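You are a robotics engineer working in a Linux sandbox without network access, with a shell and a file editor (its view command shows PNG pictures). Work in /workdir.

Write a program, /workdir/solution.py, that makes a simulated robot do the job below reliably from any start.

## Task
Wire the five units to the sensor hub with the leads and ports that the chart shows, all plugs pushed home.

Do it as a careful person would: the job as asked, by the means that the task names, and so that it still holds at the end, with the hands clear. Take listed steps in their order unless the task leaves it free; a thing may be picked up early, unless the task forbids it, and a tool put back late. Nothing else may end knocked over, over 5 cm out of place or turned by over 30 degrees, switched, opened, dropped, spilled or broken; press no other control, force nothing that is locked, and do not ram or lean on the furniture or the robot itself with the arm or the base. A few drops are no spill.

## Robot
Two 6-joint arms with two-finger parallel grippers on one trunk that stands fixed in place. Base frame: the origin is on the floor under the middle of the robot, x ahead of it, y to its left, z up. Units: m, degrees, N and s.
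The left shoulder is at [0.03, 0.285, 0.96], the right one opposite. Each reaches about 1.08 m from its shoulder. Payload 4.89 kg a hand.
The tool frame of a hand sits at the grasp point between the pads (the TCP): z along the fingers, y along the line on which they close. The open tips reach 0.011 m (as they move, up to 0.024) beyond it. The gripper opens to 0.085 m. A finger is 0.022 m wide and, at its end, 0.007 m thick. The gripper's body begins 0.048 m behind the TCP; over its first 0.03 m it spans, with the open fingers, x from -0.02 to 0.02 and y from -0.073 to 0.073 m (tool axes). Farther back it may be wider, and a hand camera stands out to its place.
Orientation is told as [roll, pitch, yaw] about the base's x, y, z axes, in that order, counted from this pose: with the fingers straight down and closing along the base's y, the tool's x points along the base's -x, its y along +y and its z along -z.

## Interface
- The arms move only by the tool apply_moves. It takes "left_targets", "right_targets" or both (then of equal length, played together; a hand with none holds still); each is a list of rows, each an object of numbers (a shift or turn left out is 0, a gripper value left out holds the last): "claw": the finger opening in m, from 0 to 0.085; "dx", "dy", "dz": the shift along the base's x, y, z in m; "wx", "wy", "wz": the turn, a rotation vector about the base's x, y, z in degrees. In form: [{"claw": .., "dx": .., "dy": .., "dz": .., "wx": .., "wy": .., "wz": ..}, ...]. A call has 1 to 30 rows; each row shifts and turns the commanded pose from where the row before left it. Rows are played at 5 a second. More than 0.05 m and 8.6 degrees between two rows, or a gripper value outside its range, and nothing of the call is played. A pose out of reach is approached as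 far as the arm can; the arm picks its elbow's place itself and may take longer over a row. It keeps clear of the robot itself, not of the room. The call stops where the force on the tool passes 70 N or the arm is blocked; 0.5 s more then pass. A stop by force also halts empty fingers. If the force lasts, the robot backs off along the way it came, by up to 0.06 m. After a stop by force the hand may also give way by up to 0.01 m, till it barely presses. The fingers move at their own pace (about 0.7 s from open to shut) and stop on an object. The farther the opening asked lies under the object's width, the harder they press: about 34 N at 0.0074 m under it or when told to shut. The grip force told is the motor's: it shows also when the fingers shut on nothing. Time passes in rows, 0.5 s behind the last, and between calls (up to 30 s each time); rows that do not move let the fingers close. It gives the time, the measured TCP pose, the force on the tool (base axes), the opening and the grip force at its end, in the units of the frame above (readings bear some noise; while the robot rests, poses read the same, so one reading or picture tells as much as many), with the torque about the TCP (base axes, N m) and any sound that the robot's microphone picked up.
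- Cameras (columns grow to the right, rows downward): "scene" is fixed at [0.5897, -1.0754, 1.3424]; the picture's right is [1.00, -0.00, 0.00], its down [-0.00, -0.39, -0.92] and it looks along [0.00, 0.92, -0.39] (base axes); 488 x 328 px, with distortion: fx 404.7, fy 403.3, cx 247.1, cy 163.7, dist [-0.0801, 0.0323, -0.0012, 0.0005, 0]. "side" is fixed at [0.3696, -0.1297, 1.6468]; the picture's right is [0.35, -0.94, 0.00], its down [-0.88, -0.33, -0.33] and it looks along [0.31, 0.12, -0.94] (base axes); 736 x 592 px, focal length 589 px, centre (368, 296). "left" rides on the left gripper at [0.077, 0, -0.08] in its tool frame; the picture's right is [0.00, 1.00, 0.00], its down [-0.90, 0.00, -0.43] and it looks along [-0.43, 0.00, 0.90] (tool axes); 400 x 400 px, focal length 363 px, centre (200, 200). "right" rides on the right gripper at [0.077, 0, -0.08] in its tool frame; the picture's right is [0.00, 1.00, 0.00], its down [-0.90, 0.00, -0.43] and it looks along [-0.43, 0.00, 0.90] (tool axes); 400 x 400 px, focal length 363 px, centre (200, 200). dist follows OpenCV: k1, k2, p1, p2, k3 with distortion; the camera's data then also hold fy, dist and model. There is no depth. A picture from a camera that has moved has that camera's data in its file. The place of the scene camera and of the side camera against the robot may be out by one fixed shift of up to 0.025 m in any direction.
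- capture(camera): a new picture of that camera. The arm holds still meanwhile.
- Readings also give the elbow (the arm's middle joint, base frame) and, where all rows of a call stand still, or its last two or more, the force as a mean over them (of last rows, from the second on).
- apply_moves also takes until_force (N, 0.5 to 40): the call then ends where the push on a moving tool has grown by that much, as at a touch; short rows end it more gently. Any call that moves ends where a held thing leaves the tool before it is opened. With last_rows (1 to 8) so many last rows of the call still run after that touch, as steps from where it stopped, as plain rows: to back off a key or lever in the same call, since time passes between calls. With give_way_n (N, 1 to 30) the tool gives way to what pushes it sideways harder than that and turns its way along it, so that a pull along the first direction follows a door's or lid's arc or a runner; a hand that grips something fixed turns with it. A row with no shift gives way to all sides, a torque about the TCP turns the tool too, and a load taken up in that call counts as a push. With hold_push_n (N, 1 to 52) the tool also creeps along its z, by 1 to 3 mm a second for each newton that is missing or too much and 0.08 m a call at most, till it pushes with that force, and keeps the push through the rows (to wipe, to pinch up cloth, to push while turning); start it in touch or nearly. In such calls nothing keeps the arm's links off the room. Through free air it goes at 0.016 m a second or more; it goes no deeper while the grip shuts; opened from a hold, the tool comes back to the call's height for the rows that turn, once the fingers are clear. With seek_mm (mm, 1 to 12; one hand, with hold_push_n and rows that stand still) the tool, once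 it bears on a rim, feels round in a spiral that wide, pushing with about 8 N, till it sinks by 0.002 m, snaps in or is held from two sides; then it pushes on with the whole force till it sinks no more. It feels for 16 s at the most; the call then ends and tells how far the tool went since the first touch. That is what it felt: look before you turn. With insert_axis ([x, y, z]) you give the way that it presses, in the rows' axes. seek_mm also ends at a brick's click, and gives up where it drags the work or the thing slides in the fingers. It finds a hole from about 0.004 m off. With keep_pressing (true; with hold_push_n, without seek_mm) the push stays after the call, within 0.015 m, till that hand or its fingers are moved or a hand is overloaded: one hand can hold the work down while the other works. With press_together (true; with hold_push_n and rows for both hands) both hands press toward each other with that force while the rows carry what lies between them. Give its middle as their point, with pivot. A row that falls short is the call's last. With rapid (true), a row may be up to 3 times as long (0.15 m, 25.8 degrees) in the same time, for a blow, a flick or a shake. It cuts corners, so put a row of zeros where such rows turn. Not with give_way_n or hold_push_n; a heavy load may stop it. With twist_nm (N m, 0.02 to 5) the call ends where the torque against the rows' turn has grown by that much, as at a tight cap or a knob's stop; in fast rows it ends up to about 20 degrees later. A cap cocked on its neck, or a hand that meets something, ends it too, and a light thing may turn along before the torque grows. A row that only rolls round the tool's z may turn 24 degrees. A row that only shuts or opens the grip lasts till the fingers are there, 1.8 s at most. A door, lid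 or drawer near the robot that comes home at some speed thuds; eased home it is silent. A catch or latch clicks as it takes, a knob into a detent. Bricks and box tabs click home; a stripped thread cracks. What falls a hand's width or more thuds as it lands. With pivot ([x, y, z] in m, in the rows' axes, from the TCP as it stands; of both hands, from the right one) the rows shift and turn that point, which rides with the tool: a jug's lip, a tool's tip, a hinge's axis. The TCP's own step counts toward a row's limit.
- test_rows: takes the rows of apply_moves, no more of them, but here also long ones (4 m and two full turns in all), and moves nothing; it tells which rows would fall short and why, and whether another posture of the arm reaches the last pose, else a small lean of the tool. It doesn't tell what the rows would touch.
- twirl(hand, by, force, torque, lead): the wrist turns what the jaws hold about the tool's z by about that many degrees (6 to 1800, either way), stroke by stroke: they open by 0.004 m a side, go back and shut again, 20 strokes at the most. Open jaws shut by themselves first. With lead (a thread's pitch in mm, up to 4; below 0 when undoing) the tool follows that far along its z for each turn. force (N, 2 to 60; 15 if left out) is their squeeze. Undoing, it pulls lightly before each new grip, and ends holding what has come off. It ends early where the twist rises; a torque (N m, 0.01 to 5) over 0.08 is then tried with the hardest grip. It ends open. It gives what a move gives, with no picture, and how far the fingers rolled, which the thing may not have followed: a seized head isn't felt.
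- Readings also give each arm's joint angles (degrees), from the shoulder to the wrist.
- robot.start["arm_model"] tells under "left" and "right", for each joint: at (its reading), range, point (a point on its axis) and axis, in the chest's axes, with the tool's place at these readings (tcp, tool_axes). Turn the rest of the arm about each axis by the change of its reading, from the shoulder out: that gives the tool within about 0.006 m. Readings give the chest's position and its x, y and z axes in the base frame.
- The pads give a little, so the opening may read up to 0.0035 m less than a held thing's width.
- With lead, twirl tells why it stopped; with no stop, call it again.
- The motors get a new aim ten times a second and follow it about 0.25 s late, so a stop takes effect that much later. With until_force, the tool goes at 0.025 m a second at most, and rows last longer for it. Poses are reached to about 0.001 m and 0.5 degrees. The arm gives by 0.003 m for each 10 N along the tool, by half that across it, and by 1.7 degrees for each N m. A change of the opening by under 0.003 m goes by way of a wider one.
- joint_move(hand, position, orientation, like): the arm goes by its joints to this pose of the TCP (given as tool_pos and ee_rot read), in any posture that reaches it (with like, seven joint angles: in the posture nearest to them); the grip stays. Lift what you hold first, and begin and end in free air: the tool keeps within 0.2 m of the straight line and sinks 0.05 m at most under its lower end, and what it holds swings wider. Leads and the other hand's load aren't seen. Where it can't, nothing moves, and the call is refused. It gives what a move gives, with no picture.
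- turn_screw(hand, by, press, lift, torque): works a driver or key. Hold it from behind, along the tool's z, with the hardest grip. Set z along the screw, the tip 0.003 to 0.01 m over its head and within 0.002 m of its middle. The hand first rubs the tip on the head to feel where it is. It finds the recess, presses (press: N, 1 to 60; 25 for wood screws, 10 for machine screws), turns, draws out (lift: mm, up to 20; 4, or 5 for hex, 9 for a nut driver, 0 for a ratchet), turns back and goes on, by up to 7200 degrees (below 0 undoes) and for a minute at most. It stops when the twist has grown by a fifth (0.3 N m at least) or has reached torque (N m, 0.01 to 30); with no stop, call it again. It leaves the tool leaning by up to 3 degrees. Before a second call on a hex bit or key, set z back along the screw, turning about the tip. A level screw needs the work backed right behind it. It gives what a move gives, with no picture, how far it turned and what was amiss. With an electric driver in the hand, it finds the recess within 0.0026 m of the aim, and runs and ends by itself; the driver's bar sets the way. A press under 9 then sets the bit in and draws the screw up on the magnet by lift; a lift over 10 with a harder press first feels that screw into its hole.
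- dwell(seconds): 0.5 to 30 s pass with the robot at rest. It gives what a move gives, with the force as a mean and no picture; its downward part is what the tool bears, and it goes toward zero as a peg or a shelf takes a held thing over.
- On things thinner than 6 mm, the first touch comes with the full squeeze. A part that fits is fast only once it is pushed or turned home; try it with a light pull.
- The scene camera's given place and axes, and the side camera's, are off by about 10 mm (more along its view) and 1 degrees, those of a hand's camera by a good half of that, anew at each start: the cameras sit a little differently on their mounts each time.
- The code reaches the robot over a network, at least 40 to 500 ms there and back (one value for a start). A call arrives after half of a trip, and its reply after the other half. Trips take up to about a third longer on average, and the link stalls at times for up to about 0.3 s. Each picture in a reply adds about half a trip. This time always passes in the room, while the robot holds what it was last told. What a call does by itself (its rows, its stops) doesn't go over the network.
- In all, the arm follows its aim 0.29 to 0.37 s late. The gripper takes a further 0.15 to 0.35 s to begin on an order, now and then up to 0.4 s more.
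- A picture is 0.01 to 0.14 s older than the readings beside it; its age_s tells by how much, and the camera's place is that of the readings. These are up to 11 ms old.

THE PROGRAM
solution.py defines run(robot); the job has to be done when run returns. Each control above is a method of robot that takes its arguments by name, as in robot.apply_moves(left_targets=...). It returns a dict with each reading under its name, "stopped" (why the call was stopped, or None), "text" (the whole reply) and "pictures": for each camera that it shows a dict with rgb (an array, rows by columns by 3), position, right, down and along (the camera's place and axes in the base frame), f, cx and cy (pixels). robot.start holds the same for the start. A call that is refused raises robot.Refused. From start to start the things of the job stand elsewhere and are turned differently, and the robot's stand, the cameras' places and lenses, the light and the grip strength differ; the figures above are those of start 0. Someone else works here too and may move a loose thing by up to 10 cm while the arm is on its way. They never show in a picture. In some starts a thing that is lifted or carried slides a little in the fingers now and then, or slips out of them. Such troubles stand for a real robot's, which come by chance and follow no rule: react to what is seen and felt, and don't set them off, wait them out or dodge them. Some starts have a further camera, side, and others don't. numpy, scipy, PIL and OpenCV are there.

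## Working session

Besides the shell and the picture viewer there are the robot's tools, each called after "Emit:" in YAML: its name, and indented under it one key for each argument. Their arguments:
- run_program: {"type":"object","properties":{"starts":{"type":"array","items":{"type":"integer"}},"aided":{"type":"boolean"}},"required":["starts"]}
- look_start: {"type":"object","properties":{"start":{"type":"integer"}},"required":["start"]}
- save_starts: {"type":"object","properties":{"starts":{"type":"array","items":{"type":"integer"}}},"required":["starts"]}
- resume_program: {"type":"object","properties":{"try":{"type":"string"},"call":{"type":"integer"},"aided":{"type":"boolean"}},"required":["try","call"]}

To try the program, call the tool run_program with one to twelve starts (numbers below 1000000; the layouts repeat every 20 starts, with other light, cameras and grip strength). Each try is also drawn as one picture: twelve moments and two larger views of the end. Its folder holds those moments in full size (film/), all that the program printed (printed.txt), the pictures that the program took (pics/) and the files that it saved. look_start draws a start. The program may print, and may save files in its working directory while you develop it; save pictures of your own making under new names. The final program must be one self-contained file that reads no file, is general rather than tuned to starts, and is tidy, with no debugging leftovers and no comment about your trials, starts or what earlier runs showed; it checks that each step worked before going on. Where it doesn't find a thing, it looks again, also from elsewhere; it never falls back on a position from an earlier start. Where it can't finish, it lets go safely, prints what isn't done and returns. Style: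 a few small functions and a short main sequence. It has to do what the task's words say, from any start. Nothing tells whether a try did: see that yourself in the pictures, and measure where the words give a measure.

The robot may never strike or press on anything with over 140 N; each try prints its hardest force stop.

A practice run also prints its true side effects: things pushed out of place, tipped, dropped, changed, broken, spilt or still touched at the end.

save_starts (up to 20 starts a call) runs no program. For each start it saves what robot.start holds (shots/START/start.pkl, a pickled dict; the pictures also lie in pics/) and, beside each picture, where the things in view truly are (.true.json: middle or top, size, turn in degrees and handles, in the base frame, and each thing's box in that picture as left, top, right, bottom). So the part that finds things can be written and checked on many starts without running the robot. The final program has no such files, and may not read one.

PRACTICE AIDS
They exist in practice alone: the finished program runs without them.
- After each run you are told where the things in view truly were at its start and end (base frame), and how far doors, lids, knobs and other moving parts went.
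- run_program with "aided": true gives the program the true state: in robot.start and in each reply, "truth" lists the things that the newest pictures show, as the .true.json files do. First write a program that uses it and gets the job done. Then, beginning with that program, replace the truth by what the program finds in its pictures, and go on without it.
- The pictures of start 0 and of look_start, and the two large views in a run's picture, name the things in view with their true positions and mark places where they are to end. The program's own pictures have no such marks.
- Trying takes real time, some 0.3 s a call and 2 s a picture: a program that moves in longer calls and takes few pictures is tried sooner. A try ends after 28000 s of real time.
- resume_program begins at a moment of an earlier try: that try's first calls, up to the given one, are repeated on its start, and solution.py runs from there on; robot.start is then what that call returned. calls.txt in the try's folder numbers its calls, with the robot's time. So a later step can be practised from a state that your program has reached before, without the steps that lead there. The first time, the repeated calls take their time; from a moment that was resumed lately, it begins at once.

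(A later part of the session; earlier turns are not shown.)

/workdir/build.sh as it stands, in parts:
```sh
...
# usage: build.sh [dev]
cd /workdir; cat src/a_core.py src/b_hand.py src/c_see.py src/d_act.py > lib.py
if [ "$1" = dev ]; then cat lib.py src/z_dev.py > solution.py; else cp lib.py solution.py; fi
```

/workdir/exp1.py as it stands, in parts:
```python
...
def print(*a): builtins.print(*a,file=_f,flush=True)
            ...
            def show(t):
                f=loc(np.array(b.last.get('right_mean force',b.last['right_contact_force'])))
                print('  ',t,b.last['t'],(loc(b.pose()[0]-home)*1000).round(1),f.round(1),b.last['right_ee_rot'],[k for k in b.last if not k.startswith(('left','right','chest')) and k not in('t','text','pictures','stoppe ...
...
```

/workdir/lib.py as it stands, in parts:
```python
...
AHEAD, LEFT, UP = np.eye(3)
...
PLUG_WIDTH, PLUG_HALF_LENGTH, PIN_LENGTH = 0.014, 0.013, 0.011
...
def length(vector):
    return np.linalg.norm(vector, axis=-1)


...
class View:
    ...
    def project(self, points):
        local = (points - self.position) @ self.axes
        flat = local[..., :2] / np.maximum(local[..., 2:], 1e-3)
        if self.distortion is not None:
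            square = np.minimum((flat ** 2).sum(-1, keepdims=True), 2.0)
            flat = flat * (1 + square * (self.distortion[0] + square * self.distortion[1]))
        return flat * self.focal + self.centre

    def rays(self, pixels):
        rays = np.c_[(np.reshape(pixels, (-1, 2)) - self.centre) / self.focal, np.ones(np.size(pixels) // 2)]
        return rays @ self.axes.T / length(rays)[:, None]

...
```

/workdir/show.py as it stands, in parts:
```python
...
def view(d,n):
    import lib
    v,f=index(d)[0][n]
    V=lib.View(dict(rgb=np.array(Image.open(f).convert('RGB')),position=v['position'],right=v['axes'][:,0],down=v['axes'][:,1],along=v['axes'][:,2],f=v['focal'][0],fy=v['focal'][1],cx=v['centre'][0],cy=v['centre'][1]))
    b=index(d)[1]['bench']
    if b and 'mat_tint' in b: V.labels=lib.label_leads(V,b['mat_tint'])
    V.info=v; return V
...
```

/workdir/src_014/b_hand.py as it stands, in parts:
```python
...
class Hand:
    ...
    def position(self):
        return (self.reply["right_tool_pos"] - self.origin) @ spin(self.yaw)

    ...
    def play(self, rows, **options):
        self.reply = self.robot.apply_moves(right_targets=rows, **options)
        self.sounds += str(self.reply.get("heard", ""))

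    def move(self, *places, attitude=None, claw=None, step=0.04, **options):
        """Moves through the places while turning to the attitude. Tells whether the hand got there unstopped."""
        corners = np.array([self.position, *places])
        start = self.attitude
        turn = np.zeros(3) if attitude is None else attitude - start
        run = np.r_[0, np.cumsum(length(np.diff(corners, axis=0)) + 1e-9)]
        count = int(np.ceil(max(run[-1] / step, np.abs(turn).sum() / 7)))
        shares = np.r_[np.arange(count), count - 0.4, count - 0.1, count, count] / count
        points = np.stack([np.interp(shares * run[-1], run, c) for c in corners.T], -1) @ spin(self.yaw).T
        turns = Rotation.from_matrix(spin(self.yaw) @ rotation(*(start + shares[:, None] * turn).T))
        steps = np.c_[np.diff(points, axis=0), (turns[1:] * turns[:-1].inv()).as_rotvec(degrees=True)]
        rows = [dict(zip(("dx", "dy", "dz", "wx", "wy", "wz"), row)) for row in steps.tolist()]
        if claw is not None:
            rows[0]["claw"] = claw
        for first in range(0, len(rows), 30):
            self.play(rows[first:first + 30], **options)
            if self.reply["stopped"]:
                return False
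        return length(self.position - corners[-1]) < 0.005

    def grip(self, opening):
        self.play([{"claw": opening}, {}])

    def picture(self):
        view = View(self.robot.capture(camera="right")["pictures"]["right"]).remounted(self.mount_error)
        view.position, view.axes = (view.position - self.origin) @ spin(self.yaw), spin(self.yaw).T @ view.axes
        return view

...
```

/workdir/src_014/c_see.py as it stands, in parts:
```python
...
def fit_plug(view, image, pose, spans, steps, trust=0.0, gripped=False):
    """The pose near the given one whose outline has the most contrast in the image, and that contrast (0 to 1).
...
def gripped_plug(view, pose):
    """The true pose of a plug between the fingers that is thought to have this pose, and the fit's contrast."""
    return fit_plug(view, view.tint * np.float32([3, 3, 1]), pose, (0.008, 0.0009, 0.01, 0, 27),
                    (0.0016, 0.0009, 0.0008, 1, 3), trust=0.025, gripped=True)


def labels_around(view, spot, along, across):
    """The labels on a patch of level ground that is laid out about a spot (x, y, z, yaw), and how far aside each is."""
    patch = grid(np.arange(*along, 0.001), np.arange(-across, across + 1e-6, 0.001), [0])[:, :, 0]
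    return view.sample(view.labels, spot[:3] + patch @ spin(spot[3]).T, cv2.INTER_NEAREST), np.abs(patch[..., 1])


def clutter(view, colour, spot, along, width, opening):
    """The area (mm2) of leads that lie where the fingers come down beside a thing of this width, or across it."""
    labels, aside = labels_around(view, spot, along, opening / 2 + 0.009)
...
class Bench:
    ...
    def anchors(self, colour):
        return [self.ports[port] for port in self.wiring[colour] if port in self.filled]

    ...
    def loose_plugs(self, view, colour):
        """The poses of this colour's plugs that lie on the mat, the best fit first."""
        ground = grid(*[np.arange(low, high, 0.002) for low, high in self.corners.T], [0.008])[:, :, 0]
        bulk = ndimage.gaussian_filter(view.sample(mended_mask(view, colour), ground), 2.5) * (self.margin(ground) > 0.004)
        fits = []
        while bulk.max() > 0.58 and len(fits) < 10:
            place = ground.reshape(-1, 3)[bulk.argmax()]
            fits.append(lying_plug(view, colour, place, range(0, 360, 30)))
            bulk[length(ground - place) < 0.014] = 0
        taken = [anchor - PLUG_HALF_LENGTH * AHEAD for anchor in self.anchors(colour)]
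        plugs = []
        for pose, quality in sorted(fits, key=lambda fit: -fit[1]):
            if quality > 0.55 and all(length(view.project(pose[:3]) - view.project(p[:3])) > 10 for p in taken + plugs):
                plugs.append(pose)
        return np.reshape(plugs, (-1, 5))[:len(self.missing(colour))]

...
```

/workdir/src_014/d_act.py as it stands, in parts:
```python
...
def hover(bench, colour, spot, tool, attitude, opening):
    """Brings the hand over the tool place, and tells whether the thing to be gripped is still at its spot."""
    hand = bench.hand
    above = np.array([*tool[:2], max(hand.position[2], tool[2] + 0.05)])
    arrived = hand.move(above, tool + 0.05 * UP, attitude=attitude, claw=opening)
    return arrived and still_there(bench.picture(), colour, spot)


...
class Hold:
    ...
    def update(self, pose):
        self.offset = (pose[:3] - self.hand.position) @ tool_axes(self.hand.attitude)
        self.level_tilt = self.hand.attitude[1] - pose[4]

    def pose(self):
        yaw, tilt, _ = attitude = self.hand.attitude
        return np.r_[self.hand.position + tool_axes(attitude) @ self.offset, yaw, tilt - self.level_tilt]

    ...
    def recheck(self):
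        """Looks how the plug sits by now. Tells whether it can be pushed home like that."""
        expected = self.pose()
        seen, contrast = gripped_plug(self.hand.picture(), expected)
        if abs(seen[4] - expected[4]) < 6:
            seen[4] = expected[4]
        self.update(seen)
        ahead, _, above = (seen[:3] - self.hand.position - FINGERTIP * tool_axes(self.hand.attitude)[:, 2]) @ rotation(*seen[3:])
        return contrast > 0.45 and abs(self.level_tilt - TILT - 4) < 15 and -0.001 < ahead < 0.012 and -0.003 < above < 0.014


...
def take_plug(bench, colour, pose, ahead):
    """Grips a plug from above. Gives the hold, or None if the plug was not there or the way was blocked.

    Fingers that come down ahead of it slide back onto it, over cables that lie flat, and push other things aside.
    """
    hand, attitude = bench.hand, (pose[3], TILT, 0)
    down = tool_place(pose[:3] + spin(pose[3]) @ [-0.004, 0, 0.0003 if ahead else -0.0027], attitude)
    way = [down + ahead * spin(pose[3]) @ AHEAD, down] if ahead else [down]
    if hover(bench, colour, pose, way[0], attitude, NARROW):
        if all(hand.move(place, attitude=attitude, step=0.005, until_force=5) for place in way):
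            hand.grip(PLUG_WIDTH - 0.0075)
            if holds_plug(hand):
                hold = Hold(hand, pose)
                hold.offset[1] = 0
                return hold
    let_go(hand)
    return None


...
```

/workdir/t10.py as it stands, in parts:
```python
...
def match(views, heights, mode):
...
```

View /workdir/v/a.png

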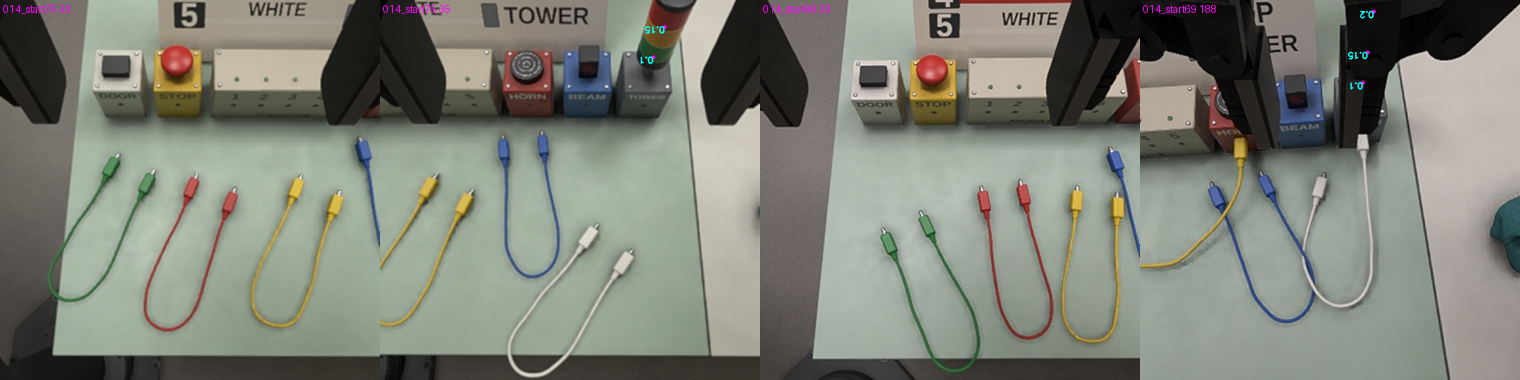

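```bash
cd /workdir && f(){ echo "== $1 $2"; awk -v a="c$2] connect" -v n=$3 'index($0,a){c=n} c>0{print; c--}' runs/014_start$1/log.txt | cut -c1-210; }; f 73 95 52; f 67 221 8; f 69 75 8; f 60 245 10
```

```text
== 73 95
  [183s c95] connect B green [-0.1597, 0.1969, 0.007, 37.0, 0.0] 0 0
    [183s c95] take_plug B green [-0.1597, 0.1969, 0.007, 37.0, 0.0] 0
      mv c96 to [-0.1678, 0.1909, 0.077] err [-0.4  0.2  1. ] att [37.3 14.8  0.4] F [0.2 0.1 0.1] op 0.0233  
      still_there V97 green [-0.1597, 0.1969, 0.007, 37.0, 0.0] = True
      mv c98 to [-0.1678, 0.1909, 0.027] err [-0.2  0.9  0.5] att [36.8 14.8 -0.3] F [-0.4  0.4  0.7] op 0.0233  
      grip c99 0.0065 -> 0.0141 13.3 F [-0.4 -0.3 -0.1]  
    = H
    mv c100 to [-0.1674, 0.1911, 0.1005] err [ 0.4 -0.7  0.3] att [37.3 15.3  0. ] F [0.2 0.4 0. ] op 0.0141  
    [194s c100] insert B H 0
      mv c101 to [-0.0647, 0.2199, 0.1005] err [-0.5 -0.6 -0.9] att [-0.3 14.5  0.1] F [-0.4 -0.1  0. ] op 0.0141  
      mv c102 to [-0.0466, 0.2199, 0.0606] err [-0.7  0.3  0.4] att [-0.3 15.   0.1] F [-0.1  0.1  0.5] op 0.0141  
      gripped_plug V103 [-0.0376, 0.2201, 0.0405, -0.2524, 0.1998] = ([-0.0312, 0.2216, 0.0372, -0.2524, 7.1998] 0.8675)
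      recheck H = True
      mv c104 to [-0.0425, 0.2184, 0.0655] err [0.2 0.2 0.8] att [ 0.3  8.9 -0.3] F [-0.4  0.8 -0.1] op 0.0141  
      [201s c104] push_home H [-0.0129, 0.2199, 0.0401, 0.0, 0.0]
        mv c105 to [-0.0185, 0.2186, 0.0663] err [-3.9  0.1 -1.9] att [ 0.3  8.  -0.3] F [-13.1  -0.8   1.4] op 0.0141  
        seek  stopped in row 5 (right hand): it sank and bears again, or is held from two sides; the commanded pose is now the measured one st axes: [[1.0, 0.0, 0.0001], [0.0, 1.0, 0.0001], [-0.0001, -0.0001, 1
        mv c107 to [-0.0157, 0.2187, 0.0635] err [ 0.2  0.  -0.1] att [ 2.4  9.1 -1.3] F [-0.6  0.1 -0.3] op 0.0141  
      = False
      mv c108 to [-0.0505, 0.2184, 0.0655] err [-0.  -0.2  0.1] att [ 0.2  9.1 -0.2] F [ 0.   0.3 -0.6] op 0.0141  
      gripped_plug V109 [-0.0369, 0.2197, 0.0402, 0.1901, 1.2999] = ([-0.0449, 0.2194, 0.0378, 0.1901, -0.7001] 0.878)
      recheck H = False
    = False
    mv c110 to [-0.0705, 0.2181, 0.0656] err [0.7 0.4 0.6] att [0.2 8.7 0.3] F [ 0.3  0.8 -0.2] op 0.0141  
    mv c111 to [-0.1788, 0.1926, 0.0868] err [-1.1 -0.6 -0.9] att [36.9  9.   0. ] F [ 0.8  0.5 -0.5] op 0.0141  
    mv c112 to [-0.1788, 0.1926, 0.0368] err [-0.2  0.5  1. ] att [36.9  9.   0. ] F [-0.2 -0.2 -0.3] op 0.0141  
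    grip c113 0.023 -> 0.023 0.1 F [ 0.4 -0.   0.3]  
    mv c114 to [-0.1787, 0.1932, 0.1069] err [ 0.6 -0.   0.7] att [36.9  9.   0. ] F [0.5 0.4 0.4] op 0.023  
  = True
  lying V116 ([-0.173, 0.198, 0.007, 14.0, 0.0] 0.8916)
  lying V116 ([-0.1365, 0.166, 0.007, 4.6667, 0.0] 0.894)
  lying V116 ([-0.1405, 0.1655, 0.007, 4.6667, 0.0] 0.6939)
  lying V116 ([-0.1788, 0.1965, 0.007, 13.6667, 0.0] 0.6124)
  search B green = (V116 [[-0.1365, 0.166, 0.007, 4.6667, 0.0], [-0.173, 0.198, 0.007, 14.0, 0.0]])
  overlap B V116 green = (True 129)
  lying V118 ([-0.173, 0.198, 0.007, 11.6667, 0.0] 0.9065)
  run_up V118 green [-0.173, 0.198, 0.007, 11.6667, 0.0] = 0
  within_grasp B green [-0.173, 0.198, 0.007, 14.0, 0.0] = ([-0.173, 0.198, 0.007, 11.6667, 0.0] 0)
  [236s c118] connect B green [-0.173, 0.198, 0.007, 11.6667, 0.0] 0 0
    [236s c118] take_plug B green [-0.173, 0.198, 0.007, 11.6667, 0.0] 0
      mv c119 to [-0.1829, 0.196, 0.077] err [-0.7 -0.1  0.2] att [12.1 15.2 -0.2] F [-0.7  0.3 -0.3] op 0.0227  
      still_there V120 green [-0.173, 0.198, 0.007, 11.6667, 0.0] = True
      mv c121 to [-0.1829, 0.196, 0.027] err [-1.   1.  -0.3] att [11.6 15.2 -0.2] F [ 0.9  0.8 -0.2] op 0.0223  
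      grip c122 0.0065 -> 0.0143 13.2 F [-0.1  0.3 -0.8]  
    = H
    mv c123 to [-0.1835, 0.1958, 0.0998] err [-1.  -0.  -0.5] att [11.5 14.9  0.4] F [ 1.  -0.1  0.2] op 0.0143  
    [247s c123] insert B H 0
      mv c124 to [-0.0657, 0.2199, 0.0998] err [1.  0.2 0.7] att [ 0.1 15.2  0. ] F [-0.8 -0.4  1. ] op 0.0143  
      mv c125 to [-0.0477, 0.2199, 0.0599] err [-0.7 -0.  -0.5] att [ 0.1 15.2  0. ] F [ 0.7  0.3 -0.1] op 0.0143  
      gripped_plug V126 [-0.0376, 0.2199, 0.0396, 0.1218, -0.0001] = ([-0.0323, 0.2214, 0.0362, 0.1218, 4.9999] 0.8734)
      recheck H = True
      mv c127 to [-0.045, 0.2184, 0.0633] err [ 0.  -0.4  0.6] att [-0.4 15.2  0. ] F [ 0.4  0.4 -0.4] op 0.0143  
== 67 221
  [427s c221] connect B blue [-0.2416, -0.1172, 0.007, 32.3333, 0.0] 0 4
    [427s c221] take_plug B blue [-0.2416, -0.1172, 0.007, 32.3333, 0.0] 0
      mv c222 to [-0.2501, -0.1225, 0.077] err [-0.4  1.  -0.1] att [32.3 14.9 -0.1] F [-0.1  0.5 -0.6] op 0.023  
      still_there V223 blue [-0.2416, -0.1172, 0.007, 32.3333, 0.0] = True
      mv c224 to [-0.2501, -0.1225, 0.027] err [ 0.3 -0.9 -0.7] att [32.3 14.8 -0.1] F [ 0.1 -0.2  0.2] op 0.023  stopped in row 13 (right hand): the force on the tool changed by as much as was asked; the
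      grip c225 0.023 -> 0.023 0.0 F [0.1 0.5 0.6]  
      mv c226 to [-0.2498, -0.1234, 0.0962] err [-0.8 -0.7  1.3] att [32.3 14.9 -0.1] F [ 0.6 -0.6  0.2] op 0.023  
    = None
== 69 75
  [156s c75] connect B green [-0.187, 0.1145, 0.007, -78.3333, 0.0] 0 3
    [156s c75] take_plug B green [-0.187, 0.1145, 0.007, -78.3333, 0.0] 0
      mv c76 to [-0.189, 0.1244, 0.077] err [-2.4  3.1  3.9] att [-78.1  15.5   0. ] F [-1.1  0.2 -0.5] op 0.0231  
      grip c77 0.0231 -> 0.0231 0.2 F [ 0.4 -0.6 -0.2]  
    = None
  = False
  lying V80 ([-0.187, 0.1145, 0.007, 281.6667, 0.0] 0.8992)
  lying V80 ([0.0015, 0.2225, 0.007, 0.0, 0.0] 0.7302)
== 60 245
  [497s c245] connect B yellow [-0.1643, 0.0246, 0.007, 13.6667, 0.0] 0.045 2
    [497s c245] take_plug B yellow [-0.1643, 0.0246, 0.007, 13.6667, 0.0] 0.045
      mv c246 to [-0.1304, 0.0328, 0.08] err [ 0.5 -0.8  0. ] att [13.5 15.   0.1] F [ 0.4 -0.5  0.2] op 0.0225  
      still_there V247 yellow [-0.1643, 0.0246, 0.007, 13.6667, 0.0] = True
      mv c248 to [-0.1304, 0.0328, 0.03] err [-0.9  0.   0.4] att [13.5 15.   0.1] F [0.6 0.4 0. ] op 0.0225  
      mv c249 to [-0.1741, 0.0222, 0.03] err [ 0.3 -0.4  0.2] att [13.5 15.   0.1] F [ 0.4 -0.4  0.9] op 0.0225  
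      grip c250 0.0065 -> 0.0072 0.0 F [-0.8  0.1  0. ]  
      grip c251 0.023 -> 0.0232 0.0 F [-0.6 -0.6 -0.7]  
      mv c252 to [-0.1738, 0.0217, 0.1002] err [0.8 0.4 0.1] att [13.5 15.   0.1] F [-0.5 -0.1 -0.9] op 0.0232  
    = None
```

```bash
cd /workdir && python3 show.py 014_73:93,95,97,103,112,118,126,154,158,182 014_67:127,221,223 014_69:75,77 014_60:193,229,245,247,252 && echo ok
```

```text
ok
```

View /workdir/v/a.png

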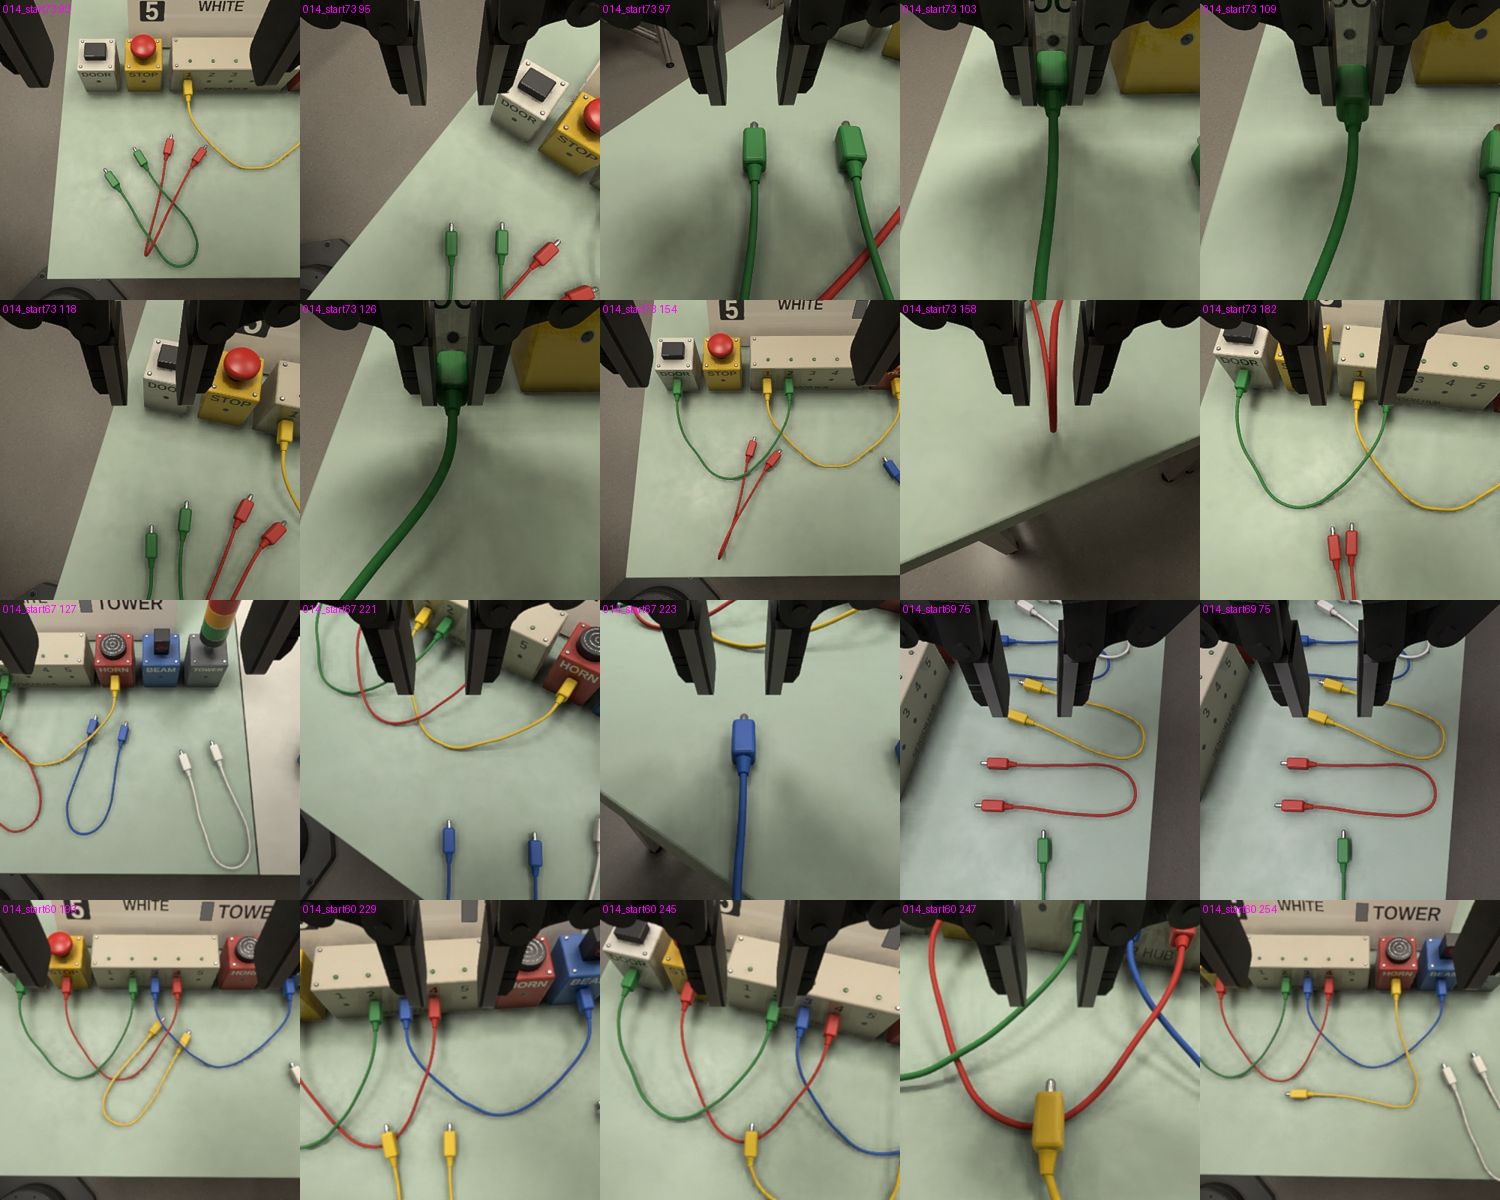

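```bash
cd /workdir && awk 'index($0,"c127] push_home"){c=8} c>0{print; c--}' runs/014_start73/log.txt | cut -c1-230; grep -h "gripped_plug" runs/014_start*/log.txt | python3 -c "
import sys,re,numpy as np
R=np.array([[float(x) for x in re.findall(r'-?\d+\.?\d*(?:e-?\d+)?',l.split('[',1)[1])] for l in sys.stdin])
d=R[:,5:10]-R[:,:5]; d[:,:3]*=1000
print(len(d),d.mean(0).round(2),d.std(0).round(2)); print(np.c_[d,R[:,10]][np.abs(d[:,:3]).max(1)>2].round(1))"
```

```text
      [254s c127] push_home H [-0.0129, 0.2199, 0.0401, 0.0, 0.0]
        mv c128 to [-0.021, 0.218, 0.0639] err [-2.8  1.2 -2.5] att [-0.4 14.3  0. ] F [-9.3 -0.3 -3.7] op 0.0143  
        seek snap stopped in row 5 (right hand): it sank and bears again, or is held from two sides; the commanded pose is now the measured one es: [[1.0, 0.0001, 0.0], [-0.0001, 1.0, 0.0], [0.0, 0.0, 1.0]] heard: snap stopped in 
        mv c130 to [-0.0166, 0.2185, 0.0608] err [0.1 0.  0. ] att [ 0.1 16.1  1.5] F [1.5 0.6 0. ] op 0.0143  
      = True
    = True
    grip c131 0.023 -> 0.0231 0.1 F [-0.2  0.1 -0.2]  
  = True
122 [ 1.19  0.14 -0.13  0.    0.93] [1.42 0.55 0.97 0.   2.  ]
[[  2.2   0.6  -0.9   0.    2.    0.9]
 [  5.3   0.6  -2.5   0.    5.    0.9]
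 [  2.1   0.6  -0.8   0.    3.    0.9]
 [  2.1   0.    5.    0.    4.    0.9]
 [  2.1   0.9  -0.8   0.    1.    0.9]
 [  3.7   0.6  -0.9   0.    1.    0.9]
 [  2.2   0.9  -0.5   0.    2.    0.7]
 [  5.3   0.6  -2.6   0.    3.    0.6]
 [  3.8  -0.6  -1.7   0.    4.    0.7]
 [  2.1  -0.9  -0.2   0.    1.    0.9]
 [  2.1   0.6  -1.7   0.    2.    0.9]
 [  2.1   0.9  -1.7   0.    2.    0.8]
 [  3.8   0.9   1.6   0.  -16.    0.6]
 [  2.7   0.3  -0.1   0.    1.    0.6]
 [  6.4   1.5  -3.3   0.    7.    0.9]
 [ -8.   -0.3  -2.4   0.   -2.    0.9]
 [  5.3   1.5  -3.4   0.    5.    0.9]
 [  2.1   1.2  -0.9   0.    2.    0.8]
 [  2.1   1.2  -1.7   0.    3.    0.9]
 [  2.7   0.   -0.3   0.    2.    0.6]
 [  2.6  -0.3  -0.1   0.    2.    0.9]
 [  4.2  -0.3  -2.8   0.    5.    0.7]
 [  2.2  -0.9  -0.8   0.    2.    0.9]
 [  2.1  -0.9  -0.3   0.    1.    0.9]
 [  2.6  -0.9  -0.8   0.    2.    0.7]
 [  2.6  -0.9  -1.2   0.    2.    0.6]]
```

```bash
cd /workdir && python3 - <<'E'
def sub(p,a,b):
    s=open(p).read(); assert s.count(a)==1,(p,a,s.count(a)); open(p,'w').write(s.replace(a,b))
sub('src/b_hand.py','''                return False
        return length(self.position - corners[-1]) < 0.005
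''','''                return False
        if length(self.position - corners[-1]) > 0.002:     # a lagging arm gets time to settle
            self.play([{}])
        return length(self.position - corners[-1]) < 0.005
''')
sub('src/d_act.py','''    above = np.array([*tool[:2], max(hand.position[2], tool[2] + 0.05)])
    arrived = hand.move(above, tool + 0.05 * UP, attitude=attitude, claw=opening)
''','''    hand.move(hand.position, attitude=attitude, claw=opening)
    above = np.array([*tool[:2], max(hand.position[2], tool[2] + 0.05)])
    arrived = hand.move(above, tool + 0.05 * UP, attitude=attitude)
''')
sub('src/d_act.py','0.0003 if ahead else -0.0027','0.0003 if ahead else -0.002')
sub('src/d_act.py','''        expected = self.pose()
        seen, contrast = gripped_plug(self.hand.picture(), expected)
        if abs(seen[4] - expected[4]) < 6:
            seen[4] = expected[4]
        self.update(seen)
''','''        seen, contrast = gripped_plug(self.hand.picture(), self.pose())
        self.update(seen)
''')
sub('src/c_see.py','''    """The true pose of a plug between the fingers that is thought to have this pose, and the fit's contrast."""
    return fit_plug(view, view.tint * np.float32([3, 3, 1]), pose, (0.008, 0.0009, 0.01, 0, 27),
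                    (0.0016, 0.0009, 0.0008, 1, 3), trust=0.025, gripped=True)
''','''    """The true pose of a plug between the fingers that is thought to have this pose, and the fit's contrast.

    One picture tells little about depth and pitch, so these are changed only where the plug has clearly slid.
    """
    seen, contrast = fit_plug(view, view.tint * np.float32([3, 3, 1]), pose, (0.008, 0.0009, 0.01, 0, 27),
                              (0.0016, 0.0009, 0.0008, 1, 3), trust=0.025, gripped=True)
    shift, sight = (seen - pose)[:3], view.rays(view.project(pose[:3]))[0]
    if length(np.cross(shift, sight)) < 0.0025:
        seen[:3] -= (shift @ sight) * sight
    if abs(seen[4] - pose[4]) < 8:
        seen[4] = pose[4]
    return seen, contrast
''')
sub('src/c_see.py','''        taken = [anchor - PLUG_HALF_LENGTH * AHEAD for anchor in self.anchors(colour)]
''','''        taken = [anchor - out * AHEAD for anchor in self.anchors(colour) for out in (PLUG_HALF_LENGTH, 2 * PLUG_HALF_LENGTH)]
''')
E
./build.sh dev && python3 - <<'E'
import show,lib,numpy as np,re,glob
from lib import *
np.set_printoptions(precision=1,suppress=True,linewidth=200)
D=[]
for f in sorted(glob.glob('runs/014_start*/log.txt')):
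    d=f.split('/')[1]
    for l in open(f):
        m=re.match(r'\s*gripped_plug V(\d+) (\[.*?\])',l)
        if m:
            v=show.view(d,int(m[1])); p=np.array(eval(m[2])); s,c=gripped_plug(v,p); e=(s-p)*[1e3,1e3,1e3,1,1]; D.append(e)
            if np.abs(e[:3]).max()>1.8 or abs(e[4])>0: print(d,m[1],e,round(c,2))
D=np.array(D); print(D.mean(0),D.std(0))
E
```

```text
014_start64 227 [ 2.1 -0.   5.   0.   0. ] 0.87
014_start69 280 [  3.7   0.9   1.7   0.  -16. ] 0.64
014_start73 109 [-7.9 -0.3 -2.4  0.   0. ] 0.88
[ 0.3  0.1  0.5  0.  -0.1] [0.9 0.5 0.6 0.  1.4]
```

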